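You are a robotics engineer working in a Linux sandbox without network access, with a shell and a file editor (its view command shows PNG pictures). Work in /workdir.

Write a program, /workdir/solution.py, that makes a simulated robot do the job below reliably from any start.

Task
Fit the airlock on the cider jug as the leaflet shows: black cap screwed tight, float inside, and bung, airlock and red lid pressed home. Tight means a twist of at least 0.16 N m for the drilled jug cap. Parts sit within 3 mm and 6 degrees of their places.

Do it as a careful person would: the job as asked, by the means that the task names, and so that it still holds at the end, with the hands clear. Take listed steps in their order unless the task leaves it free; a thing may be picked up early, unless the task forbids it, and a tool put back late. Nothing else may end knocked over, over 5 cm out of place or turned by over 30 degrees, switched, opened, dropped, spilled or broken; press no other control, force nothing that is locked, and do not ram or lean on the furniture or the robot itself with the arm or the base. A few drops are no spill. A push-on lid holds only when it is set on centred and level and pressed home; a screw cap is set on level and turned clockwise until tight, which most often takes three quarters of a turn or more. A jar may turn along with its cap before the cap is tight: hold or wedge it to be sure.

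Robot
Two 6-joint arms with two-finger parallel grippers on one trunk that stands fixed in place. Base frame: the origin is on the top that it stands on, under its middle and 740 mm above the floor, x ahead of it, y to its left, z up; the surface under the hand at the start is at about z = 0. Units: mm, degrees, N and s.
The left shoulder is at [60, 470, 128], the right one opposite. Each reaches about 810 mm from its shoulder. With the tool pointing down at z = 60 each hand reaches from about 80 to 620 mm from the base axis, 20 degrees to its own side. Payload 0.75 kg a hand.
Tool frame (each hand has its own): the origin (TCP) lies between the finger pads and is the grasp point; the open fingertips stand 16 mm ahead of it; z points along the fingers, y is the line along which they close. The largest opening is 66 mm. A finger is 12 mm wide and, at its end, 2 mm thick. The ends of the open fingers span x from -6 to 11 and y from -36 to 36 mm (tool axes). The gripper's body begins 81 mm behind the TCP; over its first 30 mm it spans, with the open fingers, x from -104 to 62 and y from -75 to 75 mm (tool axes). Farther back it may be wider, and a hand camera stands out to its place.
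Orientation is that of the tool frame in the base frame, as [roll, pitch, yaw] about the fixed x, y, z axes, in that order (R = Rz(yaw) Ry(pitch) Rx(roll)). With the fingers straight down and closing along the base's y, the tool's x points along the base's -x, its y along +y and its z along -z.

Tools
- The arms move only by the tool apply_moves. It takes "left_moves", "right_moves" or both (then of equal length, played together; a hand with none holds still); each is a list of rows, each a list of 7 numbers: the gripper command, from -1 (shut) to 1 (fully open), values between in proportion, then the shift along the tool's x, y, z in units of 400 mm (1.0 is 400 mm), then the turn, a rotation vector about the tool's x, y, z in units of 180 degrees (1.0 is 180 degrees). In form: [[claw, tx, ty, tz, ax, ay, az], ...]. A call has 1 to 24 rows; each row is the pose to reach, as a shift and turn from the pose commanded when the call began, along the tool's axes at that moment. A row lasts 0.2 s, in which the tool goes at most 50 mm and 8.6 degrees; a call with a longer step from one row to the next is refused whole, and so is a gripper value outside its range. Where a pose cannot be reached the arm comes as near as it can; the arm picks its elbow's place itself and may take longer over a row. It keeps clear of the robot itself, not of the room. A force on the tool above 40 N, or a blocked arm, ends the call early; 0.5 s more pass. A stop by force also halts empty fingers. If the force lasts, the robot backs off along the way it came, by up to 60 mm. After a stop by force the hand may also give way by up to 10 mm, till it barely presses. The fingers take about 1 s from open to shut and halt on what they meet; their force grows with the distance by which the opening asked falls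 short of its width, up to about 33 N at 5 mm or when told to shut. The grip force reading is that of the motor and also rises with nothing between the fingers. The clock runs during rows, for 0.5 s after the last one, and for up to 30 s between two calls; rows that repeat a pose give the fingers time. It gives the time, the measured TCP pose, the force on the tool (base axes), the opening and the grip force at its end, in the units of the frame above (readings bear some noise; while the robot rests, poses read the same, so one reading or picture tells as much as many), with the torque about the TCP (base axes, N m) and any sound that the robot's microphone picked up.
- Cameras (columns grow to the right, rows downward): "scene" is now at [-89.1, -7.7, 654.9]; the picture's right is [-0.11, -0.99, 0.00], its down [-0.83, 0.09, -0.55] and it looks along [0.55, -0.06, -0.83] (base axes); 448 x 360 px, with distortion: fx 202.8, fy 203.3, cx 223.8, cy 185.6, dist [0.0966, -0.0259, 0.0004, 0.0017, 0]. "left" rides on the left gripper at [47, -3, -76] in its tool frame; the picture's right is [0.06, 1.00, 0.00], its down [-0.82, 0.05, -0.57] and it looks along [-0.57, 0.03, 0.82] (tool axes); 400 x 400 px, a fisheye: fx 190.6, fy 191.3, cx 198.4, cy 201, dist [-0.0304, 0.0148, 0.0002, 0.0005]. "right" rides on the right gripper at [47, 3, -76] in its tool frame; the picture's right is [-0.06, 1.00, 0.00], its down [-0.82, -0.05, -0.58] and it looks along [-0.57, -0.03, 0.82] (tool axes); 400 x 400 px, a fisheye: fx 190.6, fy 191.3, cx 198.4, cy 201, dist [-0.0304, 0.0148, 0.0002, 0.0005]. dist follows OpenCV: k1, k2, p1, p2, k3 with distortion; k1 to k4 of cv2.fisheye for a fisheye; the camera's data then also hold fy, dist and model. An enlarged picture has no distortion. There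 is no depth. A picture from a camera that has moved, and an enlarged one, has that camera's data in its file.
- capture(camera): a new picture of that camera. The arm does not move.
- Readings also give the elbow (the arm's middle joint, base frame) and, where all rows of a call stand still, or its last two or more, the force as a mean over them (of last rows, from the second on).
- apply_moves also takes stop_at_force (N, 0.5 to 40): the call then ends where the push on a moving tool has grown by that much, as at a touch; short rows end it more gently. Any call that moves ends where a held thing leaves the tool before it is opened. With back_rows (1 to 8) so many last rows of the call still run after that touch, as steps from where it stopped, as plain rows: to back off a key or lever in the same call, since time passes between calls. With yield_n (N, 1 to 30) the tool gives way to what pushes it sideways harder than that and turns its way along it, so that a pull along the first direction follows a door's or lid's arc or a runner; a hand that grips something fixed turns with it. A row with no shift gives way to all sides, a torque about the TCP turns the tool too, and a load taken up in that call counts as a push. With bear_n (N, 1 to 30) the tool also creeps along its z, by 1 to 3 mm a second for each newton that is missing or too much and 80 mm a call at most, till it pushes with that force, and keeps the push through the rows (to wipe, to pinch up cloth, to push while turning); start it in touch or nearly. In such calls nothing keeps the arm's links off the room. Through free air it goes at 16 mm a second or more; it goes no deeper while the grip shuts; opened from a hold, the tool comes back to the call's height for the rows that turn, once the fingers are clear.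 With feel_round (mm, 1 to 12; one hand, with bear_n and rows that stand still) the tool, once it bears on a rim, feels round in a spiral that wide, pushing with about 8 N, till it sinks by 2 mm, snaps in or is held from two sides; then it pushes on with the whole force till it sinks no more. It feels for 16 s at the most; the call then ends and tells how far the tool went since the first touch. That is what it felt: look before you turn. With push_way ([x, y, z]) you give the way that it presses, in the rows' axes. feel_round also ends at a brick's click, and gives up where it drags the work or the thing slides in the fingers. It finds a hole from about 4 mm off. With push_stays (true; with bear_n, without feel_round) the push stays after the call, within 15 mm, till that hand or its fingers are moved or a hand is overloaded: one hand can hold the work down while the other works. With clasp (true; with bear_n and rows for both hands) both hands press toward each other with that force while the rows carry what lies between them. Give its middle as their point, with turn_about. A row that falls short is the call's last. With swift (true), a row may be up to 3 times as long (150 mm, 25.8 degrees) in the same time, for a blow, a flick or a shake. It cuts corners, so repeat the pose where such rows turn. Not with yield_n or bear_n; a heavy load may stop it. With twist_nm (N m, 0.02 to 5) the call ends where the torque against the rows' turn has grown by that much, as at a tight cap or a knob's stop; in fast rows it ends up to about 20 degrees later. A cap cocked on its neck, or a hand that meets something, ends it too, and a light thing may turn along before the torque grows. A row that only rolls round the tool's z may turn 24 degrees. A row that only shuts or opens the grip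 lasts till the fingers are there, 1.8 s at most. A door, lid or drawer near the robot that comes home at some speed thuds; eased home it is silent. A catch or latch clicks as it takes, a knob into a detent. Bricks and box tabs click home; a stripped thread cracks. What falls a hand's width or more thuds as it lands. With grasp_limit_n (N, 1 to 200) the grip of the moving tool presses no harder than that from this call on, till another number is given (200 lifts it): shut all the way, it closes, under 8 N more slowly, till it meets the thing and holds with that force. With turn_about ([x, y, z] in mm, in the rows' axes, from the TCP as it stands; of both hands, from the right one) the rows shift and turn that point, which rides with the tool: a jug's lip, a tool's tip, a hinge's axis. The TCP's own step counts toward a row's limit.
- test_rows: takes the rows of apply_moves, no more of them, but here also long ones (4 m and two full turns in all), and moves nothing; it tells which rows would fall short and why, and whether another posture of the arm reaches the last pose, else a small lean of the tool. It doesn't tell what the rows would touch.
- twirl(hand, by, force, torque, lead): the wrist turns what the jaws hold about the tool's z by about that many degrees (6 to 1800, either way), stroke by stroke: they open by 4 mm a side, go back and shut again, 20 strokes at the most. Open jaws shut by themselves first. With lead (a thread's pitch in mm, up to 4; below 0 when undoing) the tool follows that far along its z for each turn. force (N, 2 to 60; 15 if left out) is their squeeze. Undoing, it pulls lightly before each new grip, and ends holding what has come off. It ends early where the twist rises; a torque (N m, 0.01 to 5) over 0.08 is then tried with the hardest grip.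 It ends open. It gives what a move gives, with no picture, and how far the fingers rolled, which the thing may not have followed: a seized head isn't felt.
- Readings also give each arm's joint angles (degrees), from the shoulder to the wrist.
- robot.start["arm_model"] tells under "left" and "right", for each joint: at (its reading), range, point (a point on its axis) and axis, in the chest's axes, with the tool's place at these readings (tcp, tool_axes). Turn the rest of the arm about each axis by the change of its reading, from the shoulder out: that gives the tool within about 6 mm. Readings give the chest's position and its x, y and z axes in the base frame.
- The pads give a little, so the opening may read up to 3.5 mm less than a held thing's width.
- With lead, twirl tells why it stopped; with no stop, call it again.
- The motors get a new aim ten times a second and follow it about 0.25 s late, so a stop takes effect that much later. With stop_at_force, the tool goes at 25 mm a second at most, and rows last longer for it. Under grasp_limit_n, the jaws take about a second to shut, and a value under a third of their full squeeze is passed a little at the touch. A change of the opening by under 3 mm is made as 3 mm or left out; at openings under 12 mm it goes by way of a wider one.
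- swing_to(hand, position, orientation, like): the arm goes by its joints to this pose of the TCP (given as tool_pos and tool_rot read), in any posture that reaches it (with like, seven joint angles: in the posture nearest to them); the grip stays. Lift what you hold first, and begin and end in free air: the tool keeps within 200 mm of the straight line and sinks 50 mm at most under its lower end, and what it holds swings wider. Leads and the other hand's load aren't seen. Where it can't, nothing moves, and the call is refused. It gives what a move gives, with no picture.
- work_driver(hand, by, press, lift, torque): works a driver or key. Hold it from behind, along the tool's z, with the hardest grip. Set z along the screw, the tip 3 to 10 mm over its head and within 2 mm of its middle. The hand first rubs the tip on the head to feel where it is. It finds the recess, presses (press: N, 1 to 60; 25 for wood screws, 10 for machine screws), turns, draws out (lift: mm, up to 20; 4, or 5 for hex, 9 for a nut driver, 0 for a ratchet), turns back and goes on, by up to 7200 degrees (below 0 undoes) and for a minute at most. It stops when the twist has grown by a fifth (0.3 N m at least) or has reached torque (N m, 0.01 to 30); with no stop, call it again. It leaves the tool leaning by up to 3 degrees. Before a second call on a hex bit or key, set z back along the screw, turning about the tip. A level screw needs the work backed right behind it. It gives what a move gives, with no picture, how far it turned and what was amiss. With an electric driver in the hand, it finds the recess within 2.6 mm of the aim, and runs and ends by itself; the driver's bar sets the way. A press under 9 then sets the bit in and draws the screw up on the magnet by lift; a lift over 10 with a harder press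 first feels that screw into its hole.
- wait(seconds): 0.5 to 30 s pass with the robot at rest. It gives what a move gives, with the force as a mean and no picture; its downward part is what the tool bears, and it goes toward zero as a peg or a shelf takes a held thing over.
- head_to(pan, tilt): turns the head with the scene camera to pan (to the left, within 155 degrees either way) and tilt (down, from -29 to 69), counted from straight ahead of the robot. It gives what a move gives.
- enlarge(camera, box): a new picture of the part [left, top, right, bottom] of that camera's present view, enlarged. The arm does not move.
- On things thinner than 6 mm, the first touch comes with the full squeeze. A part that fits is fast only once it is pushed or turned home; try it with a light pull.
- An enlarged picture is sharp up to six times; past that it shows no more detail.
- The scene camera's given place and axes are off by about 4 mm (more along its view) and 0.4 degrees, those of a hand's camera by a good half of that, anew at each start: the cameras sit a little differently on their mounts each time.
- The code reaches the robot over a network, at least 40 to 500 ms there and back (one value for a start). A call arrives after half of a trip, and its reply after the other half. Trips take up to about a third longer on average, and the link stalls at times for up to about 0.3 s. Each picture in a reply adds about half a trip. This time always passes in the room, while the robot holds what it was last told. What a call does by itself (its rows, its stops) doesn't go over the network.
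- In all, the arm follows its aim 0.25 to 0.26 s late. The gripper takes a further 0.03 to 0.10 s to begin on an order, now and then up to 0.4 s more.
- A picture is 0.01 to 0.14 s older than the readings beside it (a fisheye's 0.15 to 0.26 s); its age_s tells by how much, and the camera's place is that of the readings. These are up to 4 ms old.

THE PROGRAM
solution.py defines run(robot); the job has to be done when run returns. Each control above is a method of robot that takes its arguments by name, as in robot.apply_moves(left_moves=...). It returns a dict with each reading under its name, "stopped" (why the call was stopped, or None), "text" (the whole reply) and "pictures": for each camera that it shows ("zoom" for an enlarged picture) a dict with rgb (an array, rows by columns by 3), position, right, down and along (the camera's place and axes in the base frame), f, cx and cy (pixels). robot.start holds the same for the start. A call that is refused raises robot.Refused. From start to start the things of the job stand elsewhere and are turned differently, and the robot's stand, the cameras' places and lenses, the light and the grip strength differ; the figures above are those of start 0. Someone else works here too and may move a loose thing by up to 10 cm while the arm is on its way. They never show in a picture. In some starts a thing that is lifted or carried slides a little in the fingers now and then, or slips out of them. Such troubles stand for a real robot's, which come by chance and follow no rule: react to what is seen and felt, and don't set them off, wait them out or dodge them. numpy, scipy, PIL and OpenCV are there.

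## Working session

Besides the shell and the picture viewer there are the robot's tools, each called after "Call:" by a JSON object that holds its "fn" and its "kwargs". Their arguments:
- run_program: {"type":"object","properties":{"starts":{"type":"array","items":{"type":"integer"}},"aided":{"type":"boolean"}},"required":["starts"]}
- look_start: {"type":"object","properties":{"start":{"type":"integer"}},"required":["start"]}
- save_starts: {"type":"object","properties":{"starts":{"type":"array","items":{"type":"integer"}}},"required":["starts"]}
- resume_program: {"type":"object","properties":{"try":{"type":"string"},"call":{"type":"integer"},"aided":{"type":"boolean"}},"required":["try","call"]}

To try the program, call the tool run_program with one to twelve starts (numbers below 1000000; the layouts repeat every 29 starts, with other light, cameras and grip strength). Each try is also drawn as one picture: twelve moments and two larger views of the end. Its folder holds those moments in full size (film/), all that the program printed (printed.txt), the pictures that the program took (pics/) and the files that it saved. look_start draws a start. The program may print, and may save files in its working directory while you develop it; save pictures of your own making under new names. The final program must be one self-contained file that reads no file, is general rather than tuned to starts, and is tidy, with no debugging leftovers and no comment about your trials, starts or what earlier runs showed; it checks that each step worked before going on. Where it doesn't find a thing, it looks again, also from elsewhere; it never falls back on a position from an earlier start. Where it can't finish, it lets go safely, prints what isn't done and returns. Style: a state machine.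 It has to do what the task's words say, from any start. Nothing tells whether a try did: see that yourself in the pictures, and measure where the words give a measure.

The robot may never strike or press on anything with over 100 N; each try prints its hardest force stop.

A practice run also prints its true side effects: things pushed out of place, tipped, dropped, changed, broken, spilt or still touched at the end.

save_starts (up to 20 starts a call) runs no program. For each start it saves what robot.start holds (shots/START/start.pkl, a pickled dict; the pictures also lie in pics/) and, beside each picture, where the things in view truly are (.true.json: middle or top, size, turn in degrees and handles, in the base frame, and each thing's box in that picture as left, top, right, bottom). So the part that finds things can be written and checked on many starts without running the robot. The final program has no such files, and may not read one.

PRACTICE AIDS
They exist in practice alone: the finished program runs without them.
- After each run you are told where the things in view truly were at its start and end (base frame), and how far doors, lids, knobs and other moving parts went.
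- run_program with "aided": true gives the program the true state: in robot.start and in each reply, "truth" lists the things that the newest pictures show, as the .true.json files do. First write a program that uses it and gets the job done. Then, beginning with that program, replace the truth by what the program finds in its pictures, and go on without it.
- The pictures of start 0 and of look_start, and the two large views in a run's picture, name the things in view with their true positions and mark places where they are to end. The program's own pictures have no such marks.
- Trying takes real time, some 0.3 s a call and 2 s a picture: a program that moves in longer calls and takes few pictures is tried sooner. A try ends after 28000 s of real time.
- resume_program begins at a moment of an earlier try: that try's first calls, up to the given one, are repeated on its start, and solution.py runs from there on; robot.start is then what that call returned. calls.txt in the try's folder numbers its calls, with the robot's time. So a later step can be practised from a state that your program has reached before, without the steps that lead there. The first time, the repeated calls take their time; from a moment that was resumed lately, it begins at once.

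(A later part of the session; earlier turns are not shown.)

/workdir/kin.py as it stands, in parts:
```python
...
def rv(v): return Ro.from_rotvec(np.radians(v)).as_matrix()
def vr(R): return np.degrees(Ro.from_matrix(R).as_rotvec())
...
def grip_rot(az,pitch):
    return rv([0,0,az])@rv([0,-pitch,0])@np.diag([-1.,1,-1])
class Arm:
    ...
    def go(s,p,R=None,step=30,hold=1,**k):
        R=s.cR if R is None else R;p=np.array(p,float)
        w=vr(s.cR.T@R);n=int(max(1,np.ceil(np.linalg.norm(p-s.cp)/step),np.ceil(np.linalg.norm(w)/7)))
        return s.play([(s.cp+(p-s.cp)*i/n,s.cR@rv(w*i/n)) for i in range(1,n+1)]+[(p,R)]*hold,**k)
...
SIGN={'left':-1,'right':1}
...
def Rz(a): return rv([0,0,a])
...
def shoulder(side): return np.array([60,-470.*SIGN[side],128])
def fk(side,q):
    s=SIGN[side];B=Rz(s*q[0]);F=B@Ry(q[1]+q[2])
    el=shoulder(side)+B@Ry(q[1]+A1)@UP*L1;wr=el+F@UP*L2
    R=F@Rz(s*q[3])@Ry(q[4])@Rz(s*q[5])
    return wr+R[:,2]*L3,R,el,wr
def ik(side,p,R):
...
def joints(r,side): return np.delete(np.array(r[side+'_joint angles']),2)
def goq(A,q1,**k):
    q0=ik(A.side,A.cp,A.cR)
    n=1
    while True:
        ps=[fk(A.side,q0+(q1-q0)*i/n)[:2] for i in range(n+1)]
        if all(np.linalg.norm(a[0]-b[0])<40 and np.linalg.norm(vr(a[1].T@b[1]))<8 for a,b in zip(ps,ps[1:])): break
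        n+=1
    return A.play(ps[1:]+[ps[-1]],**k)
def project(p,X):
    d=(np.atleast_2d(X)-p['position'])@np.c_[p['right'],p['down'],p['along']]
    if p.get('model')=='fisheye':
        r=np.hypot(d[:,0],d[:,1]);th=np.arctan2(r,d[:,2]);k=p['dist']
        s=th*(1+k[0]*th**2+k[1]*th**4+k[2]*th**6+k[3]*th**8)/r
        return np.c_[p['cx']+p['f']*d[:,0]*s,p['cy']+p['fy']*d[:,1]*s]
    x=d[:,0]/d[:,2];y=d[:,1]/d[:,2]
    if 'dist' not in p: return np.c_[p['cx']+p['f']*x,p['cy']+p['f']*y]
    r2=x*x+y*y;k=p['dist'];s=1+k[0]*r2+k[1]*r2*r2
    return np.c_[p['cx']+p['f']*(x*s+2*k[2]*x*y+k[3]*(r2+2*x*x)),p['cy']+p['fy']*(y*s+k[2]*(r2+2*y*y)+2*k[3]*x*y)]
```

```bash
cd /workdir; python3 -c "
import pickle,numpy as np
from PIL import Image
L=pickle.load(open('runs/007_start1/log.pkl','rb'))
def m(ls,cols,out):
    w=max(l['pic']['rgb'].shape[1] for l in ls);h=max(l['pic']['rgb'].shape[0] for l in ls)
    M=Image.new('RGB',(w*cols,h*((len(ls)+cols-1)//cols)))
    for k,l in enumerate(ls): M.paste(Image.fromarray(l['pic']['rgb']),(w*(k%cols),h*(k//cols)))
    M.save(out)
m([l for l in L if l['tag'].startswith('pre ')]+[l for l in L if l['tag'].startswith('prez')],5,'pics/m.png')
m([l for l in L if l['tag'].startswith('scene')],4,'pics/m2.png')
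print([ (l['tag'],l['pic']['f']) for l in L if l['tag'][:4] in('prez','scen')])
print(L[-1]['truth'])
"
```

```text
[('scene cider jug', 1370.5), ('scene airlock float', 1361.6), ('scene drilled jug cap', 1359.0), ('scene rubber bung', 1369.6), ('scene airlock', 1359.0), ('scene airlock lid', 1375.0), ('scene airlock block', 1370.5), ('prez airlock lid', 408.0), ('prez airlock float', 408.6), ('prez drilled jug cap', 433.8), ('prez rubber bung', 431.9), ('prez airlock', 435.1)]
[{'name': 'cider jug', 'centre': [323.0, 226.0, 116.0], 'size': [126.0, 126.0, 232.0], 'yaw': -66.0, 'tilt': 0, 'foot_top_z': [0.0, 232.0]}, {'name': 'airlock float', 'centre': [349.0, -230.0, 18.0], 'size': [24.0, 24.0, 36.0], 'yaw': 119.0, 'tilt': 0, 'foot_top_z': [0.0, 36.0]}, {'name': 'drilled jug cap', 'centre': [332.0, -29.0, 8.0], 'size': [42.0, 42.0, 16.0], 'yaw': -14.0, 'tilt': 0, 'foot_top_z': [0.0, 16.0]}, {'name': 'rubber bung', 'centre': [129.0, -106.0, 13.0], 'size': [27.0, 27.0, 26.0], 'yaw': -95.0, 'tilt': 0, 'foot_top_z': [0.0, 26.0]}, {'name': 'airlock', 'centre': [243.0, -36.0, 18.0], 'size': [36.0, 36.0, 96.0], 'yaw': -72.0, 'tilt': 90, 'foot_top_z': [0.0, 36.0]}, {'name': 'airlock lid', 'centre': [293.0, -358.0, 7.0], 'size': [42.0, 42.0, 13.0], 'yaw': -168.0, 'tilt': 0, 'foot_top_z': [0.0, 13.0]}, {'name': 'airlock block', 'centre': [200.0, -220.0, 13.0], 'size': [70.0, 70.0, 26.0], 'yaw': -90.0, 'tilt': 0, 'foot_top_z': [0.0, 26.0]}, {'name': 'leaflet', 'centre': [554.0, 332.0, 133.0], 'size': [420.0, 193.0, 265.0], 'yaw': -83.0, 'tilt': 0, 'foot_top_z': [0.0, 265.0]}]
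```

View /workdir/pics/m.png

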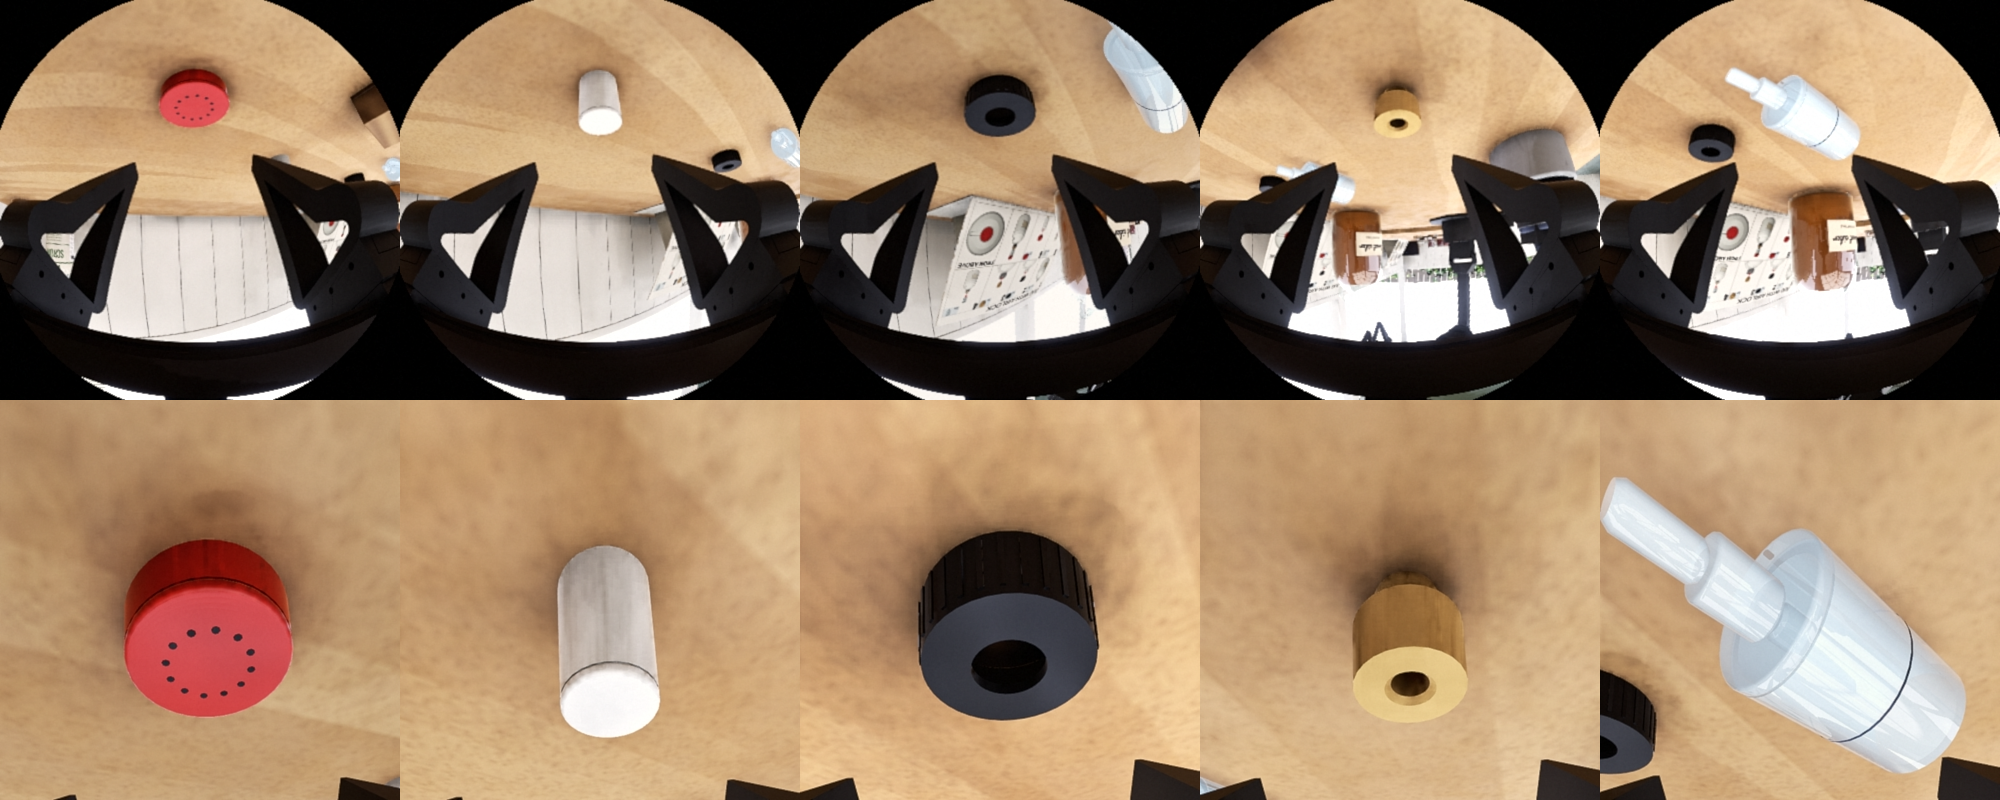

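View /workdir/pics/m2.png

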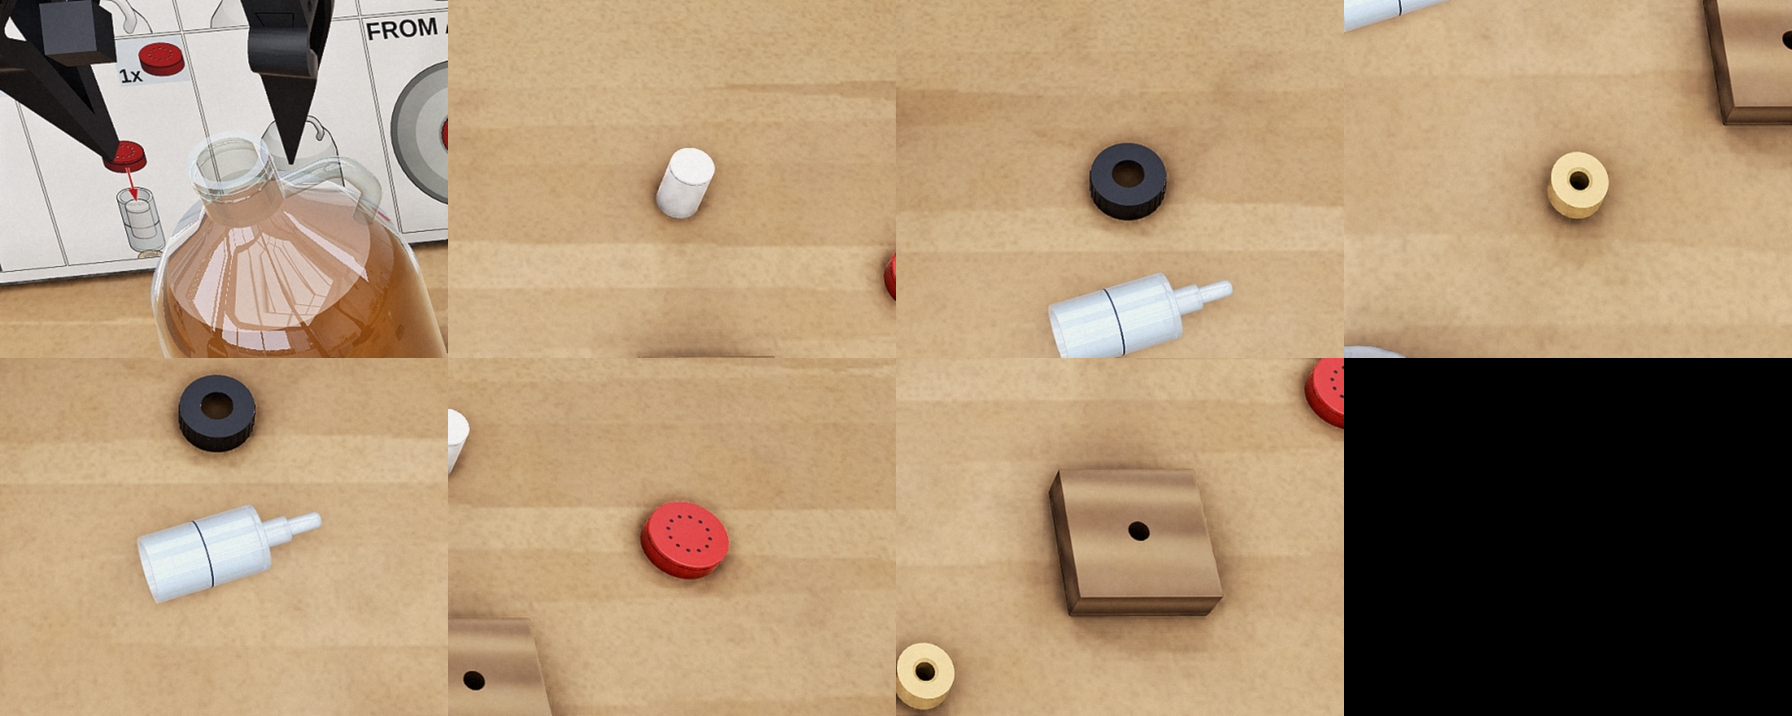

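```bash
cd /workdir; cat > vis.py <<'E'
import numpy as np, cv2
from kin import *

def unit(v): return v/np.linalg.norm(v,axis=-1,keepdims=True)
def frame(axis):
    z=unit(np.asarray(axis,float));x=unit(np.cross([0,1,0] if abs(z[1])<.8 else [1,0,0],z))
    return np.c_[x,np.cross(z,x),z]

class Shape:
    """A body of revolution: outer and bore are (z, radius) polylines, rings are the visible circles."""
    def __init__(s,outer,rings,bore=None,sides=None):
        s.outer=np.array(outer,float);s.rings=rings
        s.bore=np.array(bore if bore else [(0,0),(1,0)],float)
        s.sides=sides if sides is not None else [(a,b) for a,b in zip(outer,outer[1:]) if b[0]-a[0]>2]
        s.height=s.outer[-1,0];s.radius=s.outer[:,1].max()
    def solid(s,P,m=.25):
        z=P[...,2];r=np.hypot(P[...,0],P[...,1])
        ro=np.minimum(np.interp(z-m,*s.outer.T),np.interp(z+m,*s.outer.T))
        return (z>s.outer[0,0]+m)&(z<s.height-m)&(r<ro-m)&(r>np.interp(z,*s.bore.T)+m*(np.interp(z,*s.bore.T)>0))
    def hides(s,P,eye,reach=None):
        t=np.r_[np.arange(.5,8,.75),np.arange(8,reach or 2*s.radius+s.height,2.)]
        return s.solid(P[:,None]+unit(eye-P)[:,None]*t[:,None]).any(1)
    def edges(s,eye,step):
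        P=[];T=[];K=[]
        for k,(z,r) in enumerate(s.rings):
            a=np.linspace(0,2*np.pi,int(np.clip(2*np.pi*r/step,12,140)),endpoint=False);c,n=np.cos(a),np.sin(a)
            P.append(np.c_[r*c,r*n,z+0*a]);T.append(np.c_[-n,c,0*a]);K.append(np.full(len(a),k))
        d=np.hypot(eye[0],eye[1]);az=np.arctan2(eye[1],eye[0])
        for k,((z0,r0),(z1,r1)) in enumerate(s.sides):
            slope=(r1-r0)/(z1-z0);c=(r0+slope*(eye[2]-z0))/max(d,1e-6)
            if abs(c)>=1: continue
            n=int(np.clip((z1-z0)/step,2,50));t=(np.arange(n)+.5)/n
            for a in (az+np.arccos(c),az-np.arccos(c)):
                r=r0+(r1-r0)*t
                P.append(np.c_[r*np.cos(a),r*np.sin(a),z0+(z1-z0)*t])
                T.append(np.tile(unit(np.array([slope*np.cos(a),slope*np.sin(a),1])),(n,1)));K.append(np.full(n,100+k))
        P,T,K=map(np.concatenate,(P,T,K));v=~s.hides(P,eye)
        return P[v],T[v],K[v]

class View:
    def __init__(s,pic):
        s.pic=pic;s.rgb=pic['rgb'];s.eye=np.array(pic['position'],float)
        s.h,s.w=s.rgb.shape[:2]
        im=np.log(cv2.GaussianBlur(s.rgb.astype(np.float32),(0,0),1.0)+40)
        s.grad=np.dstack([cv2.Sobel(im,-1,1,0,ksize=3)/8,cv2.Sobel(im,-1,0,1,ksize=3)/8])
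        s.gx,s.gy=np.ascontiguousarray(s.grad[...,:3]),np.ascontiguousarray(s.grad[...,3:])
        s.free=np.ones((s.h,s.w),np.uint8)
        s.free[:3]=s.free[-3:]=0;s.free[:,:3]=s.free[:,-3:]=0
    def px(s,X): return project(s.pic,X)
    def sample(s,im,U):
        sh=U.shape[:-1];U=U.reshape(sh[0],-1,2).astype(np.float32)
        return cv2.remap(im,U[...,0],U[...,1],cv2.INTER_LINEAR).reshape(sh+im.shape[2:])
    def strength(s,U,N):
        gx,gy=s.sample(s.gx,U),s.sample(s.gy,U)
        a=np.linalg.norm(gx*N[...,:1]+gy*N[...,1:],axis=-1);b=np.linalg.norm(gy*N[...,:1]-gx*N[...,1:],axis=-1)
        return np.maximum(a-b,0)
    def outline(s,shape,o,R,step=4):
        scale=s.pic['f']/np.linalg.norm(o+R[:,2]*shape.height/2-s.eye)
        P,T,K=shape.edges(R.T@(s.eye-o),step/scale)
        U=s.px(o+P@R.T);D=unit(s.px(o+(P+.1*T)@R.T)-U);N=np.c_[-D[:,1],D[:,0]]
        v=s.sample(s.free,U[:,None])[:,0]>0
        return P[v],U[v],N[v],K[v]

def align(model,x,sigma,widths=(5,3,2,1.5,1,1),x0=None,step=4):
    x=np.array(x,float);x0=x.copy() if x0 is None else x0;sigma=np.array(sigma,float)
    for width in widths:
        base=model(x);moved=[model(x+.01*e) for e in np.eye(len(x))]
        Js=[];ds=[];ws=[];info=[]
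        for i,(view,shape,o,R) in enumerate(base):
            P,U,N,K=view.outline(shape,o,R,step)
            if len(P)==0: continue
            t=np.arange(-np.ceil(2.5*width+1),np.ceil(2.5*width+1)+.1,.5)
            g=view.strength(U[:,None]+N[:,None]*t[:,None],N[:,None])
            peak=np.zeros_like(g);peak[:,1:-1]=(g[:,1:-1]>g[:,:-2])&(g[:,1:-1]>=g[:,2:])
            merit=peak*(g**2/(g**2+.015**2))*g**.25*np.exp(-.5*(t/(1.3*width))**2)
            j=np.clip(merit.argmax(1),1,len(t)-2);n=np.arange(len(j));a,b,c=g[n,j-1],g[n,j],g[n,j+1]
            d=t[j]+.25*np.clip((a-c)/np.minimum(a-2*b+c,-1e-9),-1,1)
            w=peak[n,j]*b**2/(b**2+.015**2)
            Js.append(np.stack([((view.px(m[i][2]+P@m[i][3].T)-U)*N).sum(1)/.01 for m in moved],1));ds.append(d);ws.append(w)
            info.append((U,N,K,d,w,P))
        if not Js: return x,0,None,info
        J,d,w=map(np.concatenate,(Js,ds,ws));dx=np.zeros(len(x))
        for k in range(6):
            r=d-J@dx;ww=w/(1+(r/(.7*width*(1+max(0,2-k))))**2)**2*.25
            H=(J.T*ww)@J+np.diag(sigma**-2.)
            dx=np.linalg.solve(H,(J.T*ww)@d+(x0-x)/sigma**2)
        x=x+dx
    return x,float((w*(np.abs(d-J@dx)<1.2)).mean()),np.linalg.inv(H),info

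def search(view,shape,o,R,reach,stride=1):
    P,U,N,K=view.outline(shape,o,R,5)
    if len(P)<8: return np.zeros(2),0
    k=int(reach);score=np.zeros((2*k+1,2*k+1),np.float32)
    ang=np.round(np.arctan2(N[:,1],N[:,0])/np.pi*12).astype(int)%12
    for b in np.unique(ang):
        c,n=np.cos(b*np.pi/12),np.sin(b*np.pi/12)
        g=np.maximum(np.linalg.norm(view.gx*c+view.gy*n,axis=2)-np.linalg.norm(view.gy*c-view.gx*n,axis=2),0)
        g=cv2.dilate((g*g/(g*g+.015**2)).astype(np.float32),np.ones((3,3)))
        g=np.pad(cv2.GaussianBlur(g,(0,0),stride),k)
        for u,v in np.round(U[ang==b]).astype(int): score+=g[v:v+2*k+1,u:u+2*k+1]
    v,u=np.unravel_index(score.argmax(),score.shape)
    return np.array([u-k,v-k],float),score.max()/len(P)

def draw(view,items,scale=2):
    im=cv2.resize(view.rgb,None,fx=scale,fy=scale,interpolation=cv2.INTER_CUBIC)
    for v,shape,o,R in items:
        if v is not view: continue
        P,U,N,K=view.outline(shape,o,R,5)
        for u in U: cv2.circle(im,tuple(np.round((u+.5)*scale-.5).astype(int)),1,(0,255,0),-1)
    return im
E
cat > shapes0.py <<'E'
from vis import *
SH={'airlock lid':Shape([(0,21),(13,21)],[(0,21),(13,21)]),
'drilled jug cap':Shape([(0,20.6),(16,20.6)],[(0,20.6),(16,20.4),(16,8.8)],[(0,18),(12,18),(12.01,8.8),(16,8.8)]),
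'rubber bung':Shape([(0,8.5),(10,8.5),(10.01,13.5),(26,13.5)],[(0,8.5),(10,13.5),(26,13.5),(26,6)],[(0,4.5),(24,4.5),(26,6)]),
'airlock float':Shape([(0,12),(36,12)],[(0,12),(36,12)]),
'airlock':Shape([(0,4.5),(18,4.5),(18.01,7),(36,7),(36.01,18),(96,18)],[(0,4.5),(18,7),(36,18),(70,18),(96,18)])}
def truepose(t):
    if t['tilt']>45:
        a=np.radians(t['yaw']);return None
    return np.array(t['centre'])-[0,0,t['size'][2]/2],np.eye(3)
E
cat > an2.py <<'E'
import pickle
from shapes0 import *
from PIL import Image
np.set_printoptions(precision=2,suppress=True,linewidth=200)
L=pickle.load(open('runs/007_start1/log.pkl','rb'))
T={t['name']:t for t in L[0]['truth']}
ims=[]
for l in L:
    if not(l['tag'].startswith('prez') or l['tag'].startswith('scene')): continue
    n=l['tag'].split(' ',1)[1]
    if n not in SH: continue
    v=View(l['pic']);sh=SH[n]
    if n=='airlock':
        a=rv([0,0,-72])@[-1,0,0]*-1;R=frame(a);o=np.array(T[n]['centre'])-48*a
    else: o,R=truepose(T[n])
    s,sc=search(v,sh,o,R,60,2)
    c=o+R[:,2]*sh.height/2;d=np.linalg.norm(c-v.eye);z=(c-v.eye)@l['pic']['along']
    o=o+(l['pic']['right']*s[0]+l['pic']['down']*s[1])*z/l['pic']['f']
    model=lambda x:[(v,sh,o+x[:3],R@rv([x[3],x[4],0]))]
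    x,q,C,info=align(model,np.zeros(5),[10,10,10,5,5],(8,6,5,3,2,1.5,1,1))
    print(l['tag'],s,round(sc,2),x,round(q,2),np.sqrt(np.diag(C)))
    U,N,K,d,w,P=info[0]
    print('    ',{int(k):(round(float(np.median(d[K==k])),2),round(float(w[K==k].mean()),2)) for k in np.unique(K)})
    im=draw(v,model(x),1.5 if l['tag'][0]=='p' else 3)
    if l['tag'][0]=='s':
        u=(v.px(c)[0]*3).astype(int);im=im[max(0,u[1]-300):u[1]+300,u[0]-300:u[0]+300]
    ims.append(im[:600,:600])
M=Image.new('RGB',(3000,1200))
for k,i in enumerate(ims): M.paste(Image.fromarray(i),(600*(k%5),600*(k//5)))
M.resize((2000,800),Image.LANCZOS).save('pics/m.png')
E
python3 an2.py
```

```text
scene airlock float [4. 2.] 0.95 [-2.67  1.35  4.92 -1.02 -1.36] 0.99 [3.46 1.88 5.27 0.84 1.07]
     {0: (0.01, 0.99), 1: (0.08, 0.99), 100: (-0.06, 1.0)}
scene drilled jug cap [6. 2.] 0.95 [-3.19  0.49  6.8   0.74 -2.51] 0.88 [3.   0.45 4.43 1.68 1.36]
     {0: (0.17, 1.0), 1: (0.29, 0.99), 2: (0.12, 1.0), 100: (-0.69, 0.97)}
scene rubber bung [6. 1.] 0.94 [ 0.49 -0.25 -0.3   0.01 -0.29] 0.84 [1.61 1.04 4.72 1.43 1.42]
     {1: (-0.05, 0.95), 2: (-0.0, 0.99), 3: (-1.29, 0.98), 101: (-0.01, 0.99)}
scene airlock [-58.  19.] 0.51 [ 1.59  2.49 -5.8   2.68 -6.17] 0.46 [2.04 0.27 3.99 0.59 0.88]
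     {0: (1.42, 0.25), 1: (0.06, 0.16), 2: (0.47, 0.85), 3: (0.75, 0.96), 4: (-1.69, 0.29), 100: (-1.46, 0.22), 101: (-3.17, 0.1), 102: (0.03, 0.95)}
scene airlock lid [3. 3.] 0.97 [ 2.32 -2.32 -3.99 -0.65  0.06] 0.97 [2.77 2.62 4.55 1.27 1.32]
     {0: (-0.65, 0.99), 1: (-0.02, 0.99), 100: (-0.29, 0.97)}
prez airlock lid [  0. -12.] 0.78 [ 4.36  1.94 -4.13 -1.3  -0.21] 0.91 [0.25 0.13 0.25 0.43 0.34]
     {0: (-0.1, 0.99), 1: (-0.01, 0.99), 100: (0.2, 0.98)}
prez airlock float [ 5. -9.] 0.8 [ 3.34  2.32 -2.29  1.2  -2.97] 0.97 [0.22 0.22 0.28 0.32 0.3 ]
     {0: (0.13, 0.99), 1: (-0.03, 0.99), 100: (0.08, 0.99)}
prez drilled jug cap [ 5. -8.] 0.94 [ 1.82  2.47 -2.45  0.04 -1.13] 0.87 [0.16 0.25 0.23 0.34 0.38]
     {0: (-0.63, 0.99), 1: (0.19, 0.98), 2: (0.13, 1.0), 100: (-0.08, 0.93)}
prez rubber bung [ 3. -7.] 0.67 [ 1.32  4.02 -3.45 -0.65 -0.84] 0.79 [0.2  0.36 0.27 0.39 0.47]
     {0: (0.8, 0.8), 1: (-0.13, 0.92), 2: (-0.04, 0.9), 3: (0.32, 0.98), 101: (-0.09, 0.92)}
prez airlock [14.  0.] 0.38 [-2.88  7.23 -0.28 -6.39  6.07] 0.26 [0.58 0.45 0.82 0.71 0.9 ]
     {0: (-0.74, 0.28), 1: (-1.32, 0.17), 2: (-0.33, 0.97), 3: (-2.71, 0.18), 4: (-2.59, 0.03), 100: (0.47, 0.35), 101: (-0.18, 0.52), 102: (-0.24, 0.63)}
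```

View /workdir/pics/m.png

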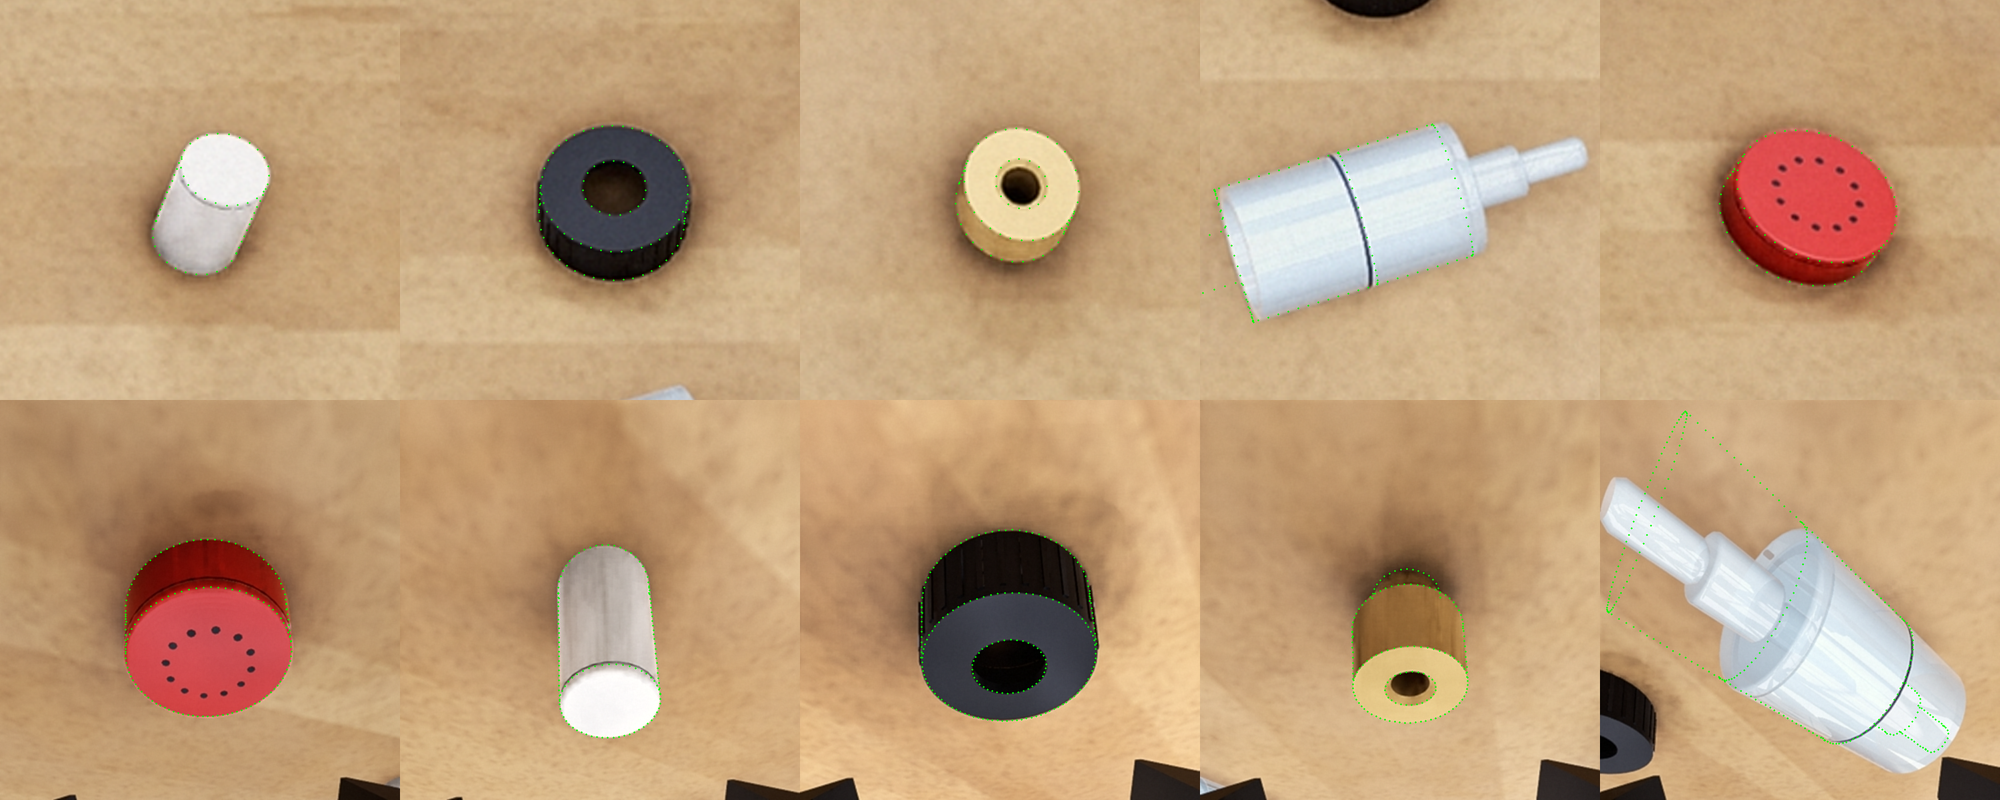

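```bash
cd /workdir; python3 - <<'E'
import re
s=open('vis.py').read()
s=s.replace("""        im=np.log(cv2.GaussianBlur(s.rgb.astype(np.float32),(0,0),1.0)+40)
        s.grad=np.dstack([cv2.Sobel(im,-1,1,0,ksize=3)/8,cv2.Sobel(im,-1,0,1,ksize=3)/8])
        s.gx,s.gy=np.ascontiguousarray(s.grad[...,:3]),np.ascontiguousarray(s.grad[...,3:])
""","""        im=cv2.GaussianBlur(s.rgb.astype(np.float32),(0,0),.9)
        s.level=cv2.GaussianBlur(im.mean(2),(0,0),2)+40
        s.gx,s.gy=cv2.Sobel(im,-1,1,0,ksize=3)/8,cv2.Sobel(im,-1,0,1,ksize=3)/8
""")
s=s.replace("""            merit=peak*(g**2/(g**2+.015**2))*g**.25*np.exp(-.5*(t/(1.3*width))**2)""","""            rel=g/view.sample(view.level,U[:,None]+N[:,None]*t[:,None]).clip(40);sure=peak*rel**2/(rel**2+.015**2)
            merit=sure*rel**.25*np.exp(-.5*(t/(1.3*width))**2)""")
s=s.replace("w=peak[n,j]*b**2/(b**2+.015**2)","w=sure[n,j]")
s=s.replace("np.linalg.norm(view.gy*c-view.gx*n,axis=2),0)\n","np.linalg.norm(view.gy*c-view.gx*n,axis=2),0)/view.level\n")
open('vis.py','w').write(s)
E
cat > an3.py <<'E'
import pickle,sys
from shapes0 import *
from scipy.optimize import least_squares
np.set_printoptions(precision=1,suppress=True,linewidth=200)
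L=pickle.load(open(sys.argv[1]+'/log.pkl','rb'));side=sys.argv[2]
T={t['name']:t for l in L for t in (l['truth'] or [])}
def tp(n):
    if n=='airlock':
        a=rv([0,0,T[n]['yaw']])@[-1,0,0];return np.array(T[n]['centre'])-48*a,frame(a)
    return truepose(T[n])
out=[]
for l in L:
    if l['tag']!='rand': continue
    v=View(l['pic']);yy,xx=np.mgrid[:400,:400];v.free[np.hypot(xx-198,yy-201)>195]=0
    dark=cv2.dilate(cv2.morphologyEx((v.rgb.max(2)<60).astype(np.uint8)*(yy>150),cv2.MORPH_OPEN,np.ones((3,3))),np.ones((7,7)));v.free[dark>0]=0
    tcp=np.array(l['read'][side+'_tool_pos']);Rt=rpy(l['read'][side+'_tool_rot'])
    def model(x,names):
        E=rv(x[3:]);return [(v,SH[n],tcp+E.T@(tp(n)[0]-tcp-x[:3]),E.T@tp(n)[1]) for n in names]
    pts={}
    for n in SH:
        s,sc=search(v,SH[n],*tp(n),22)
        if sc>.7: pts[n]=v.px(tp(n)[0])[0]+s
    if len(pts)<3: print('few',len(pts));continue
    r=least_squares(lambda x:np.r_[np.concatenate([v.px(m[2])[0]-pts[n] for n,m in zip(pts,model(x,pts))]),x/np.array([8,8,8,4,4,4])],np.zeros(6),loss='cauchy')
    x,q,C,info=align(lambda x:model(x,pts),r.x,[20,20,20,10,10,10],(2,2,1.5,1,1,1),x0=np.zeros(6),step=2)
    print(joints(l['read'],side),len(pts),x,'tool',Rt.T@x[:3],Rt.T@x[3:],round(q,2),np.sqrt(np.diag(C))[:3])
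    if q>.7: out.append((joints(l['read'],side),x,C,l['read']))
pickle.dump(out,open(sys.argv[1]+'/errs.pkl','wb'))
E
python3 an3.py runs/007_start1 right
```

```text
[ 19.1 -11.7  87.5  26.4 106.6 -80.9] 5 [-0.1 -2.8  8.8  3.   0.6  0.7] tool [-1.3  1.7 -8.9] [-0. -3. -1.] 0.75 [5.1 4.6 5.2]
[ 25.9 -14.3 120.6  14.3  64.6 -68.9] 4 [-3.1  1.   9.4  2.1  0.4 -0.3] tool [-3.6  2.6 -8.9] [-0.3 -2.1  0.5] 0.78 [3.9 1.7 1.5]
[ 35.7 -14.7 110.5  -1.5  85.8 -60.1] 5 [-4.6  3.   5.4  2.5  1.6  0.1] tool [-3.2  4.4 -5.5] [-1.3 -2.6 -0.2] 0.78 [2.7 2.3 2.6]
[ 34.7 -33.1 121.3  -1.3  92.2 -81.5] 4 [-3.6  1.1  4.2  2.8  1.4  0.8] tool [-2.5  2.8 -4.3] [ 0.  -3.1 -0.8] 0.76 [3.4 2.6 3.8]
[ 32.3 -29.1 132.5   0.8  73.6 -15.4] 3 [-4.   4.1  5.3  2.5  0.6  0.1] tool [-0.6  5.8 -5.2] [-2.1 -1.5 -0. ] 0.91 [4.9 1.7 5.1]
[ 83.5   3.3  94.6 -23.   86.9 125.1] 5 [-4.6  1.9  3.1 -0.1  2.5  0. ] tool [ 3.3 -0.8 -4.9] [ 1.6  1.9 -0.3] 0.81 [2.  1.1 1.6]
[ 62.6   0.2  83.7  -7.  103.  -34.6] 4 [-5.6  1.5  5.9  1.5  2.7  0.7] tool [-1.1  5.2 -6.3] [-2.3 -1.8 -1.1] 0.82 [6.7 3.7 2.1]
[ 92.3  -5.4  97.1 -25.5 102.4  86.3] 5 [-4.9  2.   3.2 -0.3  3.2  0.4] tool [ 2.9  1.1 -5.4] [-0.3  3.  -1.2] 0.78 [4.3 2.6 3.8]
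[ 51.3 -18.8  92.2  -0.9 107.3 -19. ] 4 [-3.6  1.1  5.6  2.2  2.1  1.2] tool [ 0.3  3.7 -5.6] [-2.7 -1.4 -1.3] 0.81 [11.9  7.7  5.6]
[ 68.9 -33.8 136.3  -0.8  76.6  13.3] 5 [-7.8  2.3  7.4  1.4  2.3 -0.1] tool [ 2.3  7.7 -7.6] [-2.6  0.1  0.2] 0.74 [3.3 3.1 1.7]
[ 62.7  12.   64.3  -1.5 104.   67. ] 4 [-4.6  5.2  5.2  1.1  1.5  1. ] tool [ 4.9  4.8 -5.4] [-1.   1.5 -1. ] 0.92 [10.5  2.7  2.4]
[  33.2    3.6   92.     3.2   84.7 -105.3] 5 [-4.  -1.6  6.8  2.6  1.   0. ] tool [-2.2  3.8 -6.8] [ 1.2 -2.5 -0.1] 0.79 [2.  1.7 1.8]
[  9.2 -12.5 122.   27.9  60.  -93.9] 4 [-0.5 -3.1  8.6  2.4 -0.1 -0.6] tool [-1.  -0.9 -9. ] [ 0.4 -2.3  0.9] 0.92 [4.1 1.3 1.9]
[63.5  6.8 79.4 -0.2 97.8  8.1] 4 [-3.7  3.7  6.6  1.4  2.6  0.4] tool [-0.5  5.  -6.8] [-2.9  0.4 -0.6] 0.87 [6.7 2.8 2.3]
[ 27.7 -14.9  88.3  -8.  119.2 -14.8] 3 [2.5 5.  1.7 2.8 1.5 1.3] tool [-4.5  2.1 -3.1] [-2.7 -0.8 -2. ] 0.9 [ 9.8 11.9  7.8]
[ 60.6 -19.5 127.1  -3.8  82.  -23.1] 4 [-8.6  3.5  5.7  1.4  2.  -0.4] tool [-1.6  8.9 -6. ] [-2.2 -1.2  0. ] 0.72 [3.  2.4 1.4]
[ 26.  -52.5 115.6   9.1 105.6 -55.8] 5 [-2.5  1.7  7.5  2.5  0.8  1.7] tool [-3.2  2.  -7.2] [-1.4 -2.6 -1.2] 0.78 [6.8 5.3 5.9]
[ 64.6 -28.3 129.1   6.2  66.5   0.8] 5 [-5.7  1.2  8.8  1.5  2.1 -0.1] tool [-0.2  6.5 -8.3] [-2.5 -0.4  0.6] 0.71 [3.2 3.  1.4]
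[ 56.4 -24.5 113.4  -9.5  88.3  38.8] 4 [-4.2  4.1  5.1  1.6  2.2  0.5] tool [ 2.   4.6 -5.9] [-2.3  1.5 -0.3] 0.78 [4.5 3.  1.6]
[ 24.1   0.5  72.2  15.2 107.7 -71.9] 5 [-1.1 -1.3  7.2  2.8  0.9  0.9] tool [-0.7  1.9 -7.1] [-0.6 -2.8 -1. ] 0.75 [5.9 4.9 4.1]
[ 31.6   3.9  71.    1.6 104.  -27.3] 4 [-4.3  0.6  6.1  2.8  0.8  1. ] tool [ 1.5  4.1 -6.1] [-2.1 -2.  -0.9] 0.77 [6.4 6.4 4. ]
[ 36.7 -14.8 123.9  26.3  65.9 -63.2] 4 [-0.2 -0.7  8.8  2.6  1.1 -0.6] tool [-2.9  1.5 -8.3] [-0.8 -2.7  0.6] 0.77 [3.6 1.2 1.8]
[ 54.8  10.1  58.    2.2 116.6  26.5] 5 [-3.   5.3  7.2  1.6  1.7  1.1] tool [ 0.6  6.  -7.2] [-2.1  0.7 -1.3] 0.81 [8.8 4.7 1.6]
[ 28.6 -12.6 116.2   4.3  72.  -54.2] 4 [-3.2  2.3  7.2  2.4  1.  -0.2] tool [-2.5  3.4 -7.1] [-1.3 -2.2  0.4] 0.8 [4.7 2.1 2.1]
[40.7 10.4 88.5 -3.5 95.3  0. ] 3 [ 1.8  9.1  0.8  1.   3.3 -0.1] tool [-6.8  5.6 -2.9] [-2.8  1.8 -0.8] 0.86 [4.8 3.1 4. ]
[ 52.3 -35.1 112.8   3.8  99.  -67.3] 4 [-5.9  0.5  8.2  1.9  2.1  0.9] tool [-4.1  4.6 -8. ] [-0.9 -2.7 -0.7] 0.82 [5.3 7.9 4.7]
[ 37.1   9.3  79.9   4.6 100.9  -0.7] 4 [-2.6  4.6  6.5  2.4  1.1  0.6] tool [ 0.3  5.7 -6.1] [-2.4 -0.5 -1.1] 0.8 [3.9 2.5 2.6]
[ 68.   -0.7  86.6  -2.7 104.7 -19.6] 5 [-3.3  1.7  8.1  1.4  3.4  0.5] tool [ 0.1  3.5 -8.2] [-3.3 -1.2 -1.2] 0.81 [6.5 3.2 2.3]
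[ 29.6 -51.2 134.6   0.3  96.3 -69. ] 4 [-6.4  4.3  7.6  2.3  0.8  0.6] tool [-5.3  5.6 -7.5] [-0.5 -2.4 -0.6] 0.7 [5.8 2.5 5. ]
[57.   3.9 86.2 -0.8 90.3 -5.1] 5 [-3.9  2.8  6.6  1.7  2.4  0.2] tool [-0.6  4.7 -6.7] [-2.9 -0.4 -0.2] 0.78 [4.  2.5 1.1]
```

```bash
cd /workdir; cat > an4.py <<'E'
import pickle,sys
from kin import *
from scipy.optimize import least_squares
np.set_printoptions(precision=2,suppress=True,linewidth=200)
D=pickle.load(open(sys.argv[1]+'/errs.pkl','rb'));side=sys.argv[2]
def pred(q,m):
    p,R,el,wr=fk(side,q);sh=shoulder(side);rad=Rz(SIGN[side]*q[0])[:,0]
    dq=m[:6].copy();dq[1]+=m[6]*(wr-sh)@rad/400;dq[2]+=m[7]*(wr-el)@rad/300;dq[4]+=m[8]*(p-wr)@rad/200
    p2,R2,_,_=fk(side,q+dq)
    return np.r_[p2-p+R@m[9:12]+m[15:18],vr(R2@rv(m[12:15])@R.T)]
def fit(sig,name):
    sig=np.array(sig,float)
    def f(m):
        return np.r_[np.concatenate([np.linalg.cholesky(np.linalg.inv(C*.1)).T@(pred(q,m)-x) for q,x,C,_ in D]),m/sig]
    r=least_squares(f,np.zeros(len(sig)),x_scale=sig)
    res=np.array([pred(q,r.x)-x for q,x,C,_ in D])
    print(name,round(r.cost,1),r.x,'\n   rms',res.std(0),'sd',np.sqrt(np.diag(np.linalg.inv(r.jac.T@r.jac))))
e=1e-3
fit([4]*6+[e]*12,'joints')
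fit([4]*6+[e]*3+[2]*3+[.3]*3+[e]*3,'joints+cam')
fit([4]*6+[2]*3+[2]*3+[.3]*3+[e]*3,'joints+sag+cam')
fit([4]*6+[2]*3+[10]*3+[3]*3+[10]*3,'all')
E
python3 an4.py runs/007_start1 right
```

```text
joints 5418.1 [-0.38 -2.05  1.22  2.35 -0.72 -0.99  0.   -0.    0.    0.    0.   -0.   -0.01  0.   -0.   -0.   -0.    0.  ] 
   rms [2.61 4.12 3.21 0.54 0.49 0.16] sd [0.01 0.03 0.02 0.01 0.02 0.01 0.   0.   0.   0.   0.   0.   0.   0.   0.   0.   0.   0.  ]
joints+cam 674.9 [-0.83  0.06  0.11  2.46 -0.25 -1.2   0.    0.   -0.    0.99  2.35 -7.32 -0.12 -0.29 -0.01 -0.   -0.    0.  ] 
   rms [1.72 1.33 1.51 0.33 0.43 0.13] sd [0.01 0.04 0.03 0.01 0.02 0.3  0.   0.   0.   0.09 0.09 0.11 0.02 0.02 0.3  0.   0.   0.  ]
joints+sag+cam 538.5 [-0.77 -0.27 -0.16  2.4  -0.38 -1.14  0.36  0.43 -0.26  0.67  2.15 -7.64 -0.2  -0.25 -0.01 -0.   -0.   -0.  ] 
   rms [1.71 1.37 1.48 0.32 0.42 0.13] sd [0.01 0.06 0.15 0.01 0.02 0.3  0.04 0.15 0.04 0.09 0.09 0.12 0.02 0.02 0.3  0.   0.   0.  ]
all 192.4 [-0.58  0.36 -0.32  2.45 -0.4  -0.61 -0.04  0.17 -0.2  -0.22  3.18 -6.42 -0.04 -0.18 -0.34 -0.69 -3.41  1.06] 
   rms [1.6  1.22 1.43 0.32 0.42 0.13] sd [0.02 0.07 0.16 0.01 0.03 2.4  0.04 0.15 0.04 0.1  0.11 0.19 0.02 0.02 2.4  0.14 0.14 0.32]
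```

```bash
cd /workdir; cat > solution.py <<'E'
import sys; sys.path.insert(0,'/workdir')
import numpy as np, pickle, time
from kin import *
np.set_printoptions(precision=2,suppress=True,linewidth=200)
def run(robot):
    T={t['name']:np.array(t['centre']) for t in robot.start['truth']}
    J=T['cider jug']*[1,1,0];side='left' if J[1]>0 else 'right';log=[]
    A=Arm(robot,side);other='left' if side=='right' else 'right';B=Arm(robot,other)
    sc=robot.start['pictures']['scene']
    def keep(tag,r):
        p=list(r['pictures'].values())[0];log.append(dict(tag=tag,side=side,pic=p,read={k:v for k,v in A.last.items() if k!='pictures'},truth=r.get('truth')));return p
    def zoom(tag,cam,p,X,h):
        u,v=project(p,X)[0];return keep(tag,robot.enlarge(camera=cam,box=[int(u-h*1.2),int(v-h),int(u+h*1.2),int(v+h)] if cam=='scene' else [int(u-h),int(v-h),int(u+h),int(v+h)]))
    for a in (A,B): goq(a,ik(a.side,shoulder(a.side)+[200,0,190],grip_rot(0,10)))
    zoom('scene jug','scene',sc,J+[0,0,116],45);zoom('scene neck','scene',sc,J+[0,0,220],25)
    for o in (66,42,27,8):
        A.claw=o/33-1;A.go(A.cp,hold=5)
        keep('finger',robot.capture(camera=side));keep('fingerz',robot.enlarge(camera=side,box=[120,120,280,280]))
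    A.claw=1
    d=J-shoulder(side);az=np.degrees(np.arctan2(d[1],d[0]))
    R=grip_rot(az,40)
    goq(A,ik(side,J+[0,0,330]-Rz(az)[:,0]*60,R))
    for da,h in ((0,300),(0,265),(-45,265),(45,265)):
        R=grip_rot(az+da,40)
        A.go(J+[0,0,h],R)
        p=keep('jug',robot.capture(camera=side));zoom('jugz',side,p,J+[0,0,222],60)
    zoom('scene hand','scene',sc,J+[0,0,300],70)
    pickle.dump(log,open('log.pkl','wb'))
E
cat > lm.py <<'E'
import pickle,sys,numpy as np
from PIL import Image
def grid(ims,cols,out='pics/m.png',scale=1):
    w=max(i.shape[1] for i in ims);h=max(i.shape[0] for i in ims)
    M=Image.new('RGB',(w*cols,h*((len(ims)+cols-1)//cols)))
    for k,i in enumerate(ims): M.paste(Image.fromarray(i),(w*(k%cols),h*(k//cols)))
    if scale!=1: M=M.resize((int(M.width*scale),int(M.height*scale)),Image.LANCZOS)
    M.save(out)
def load(r): return pickle.load(open(r+'/log.pkl','rb'))
E
```

```text
(no output)
```

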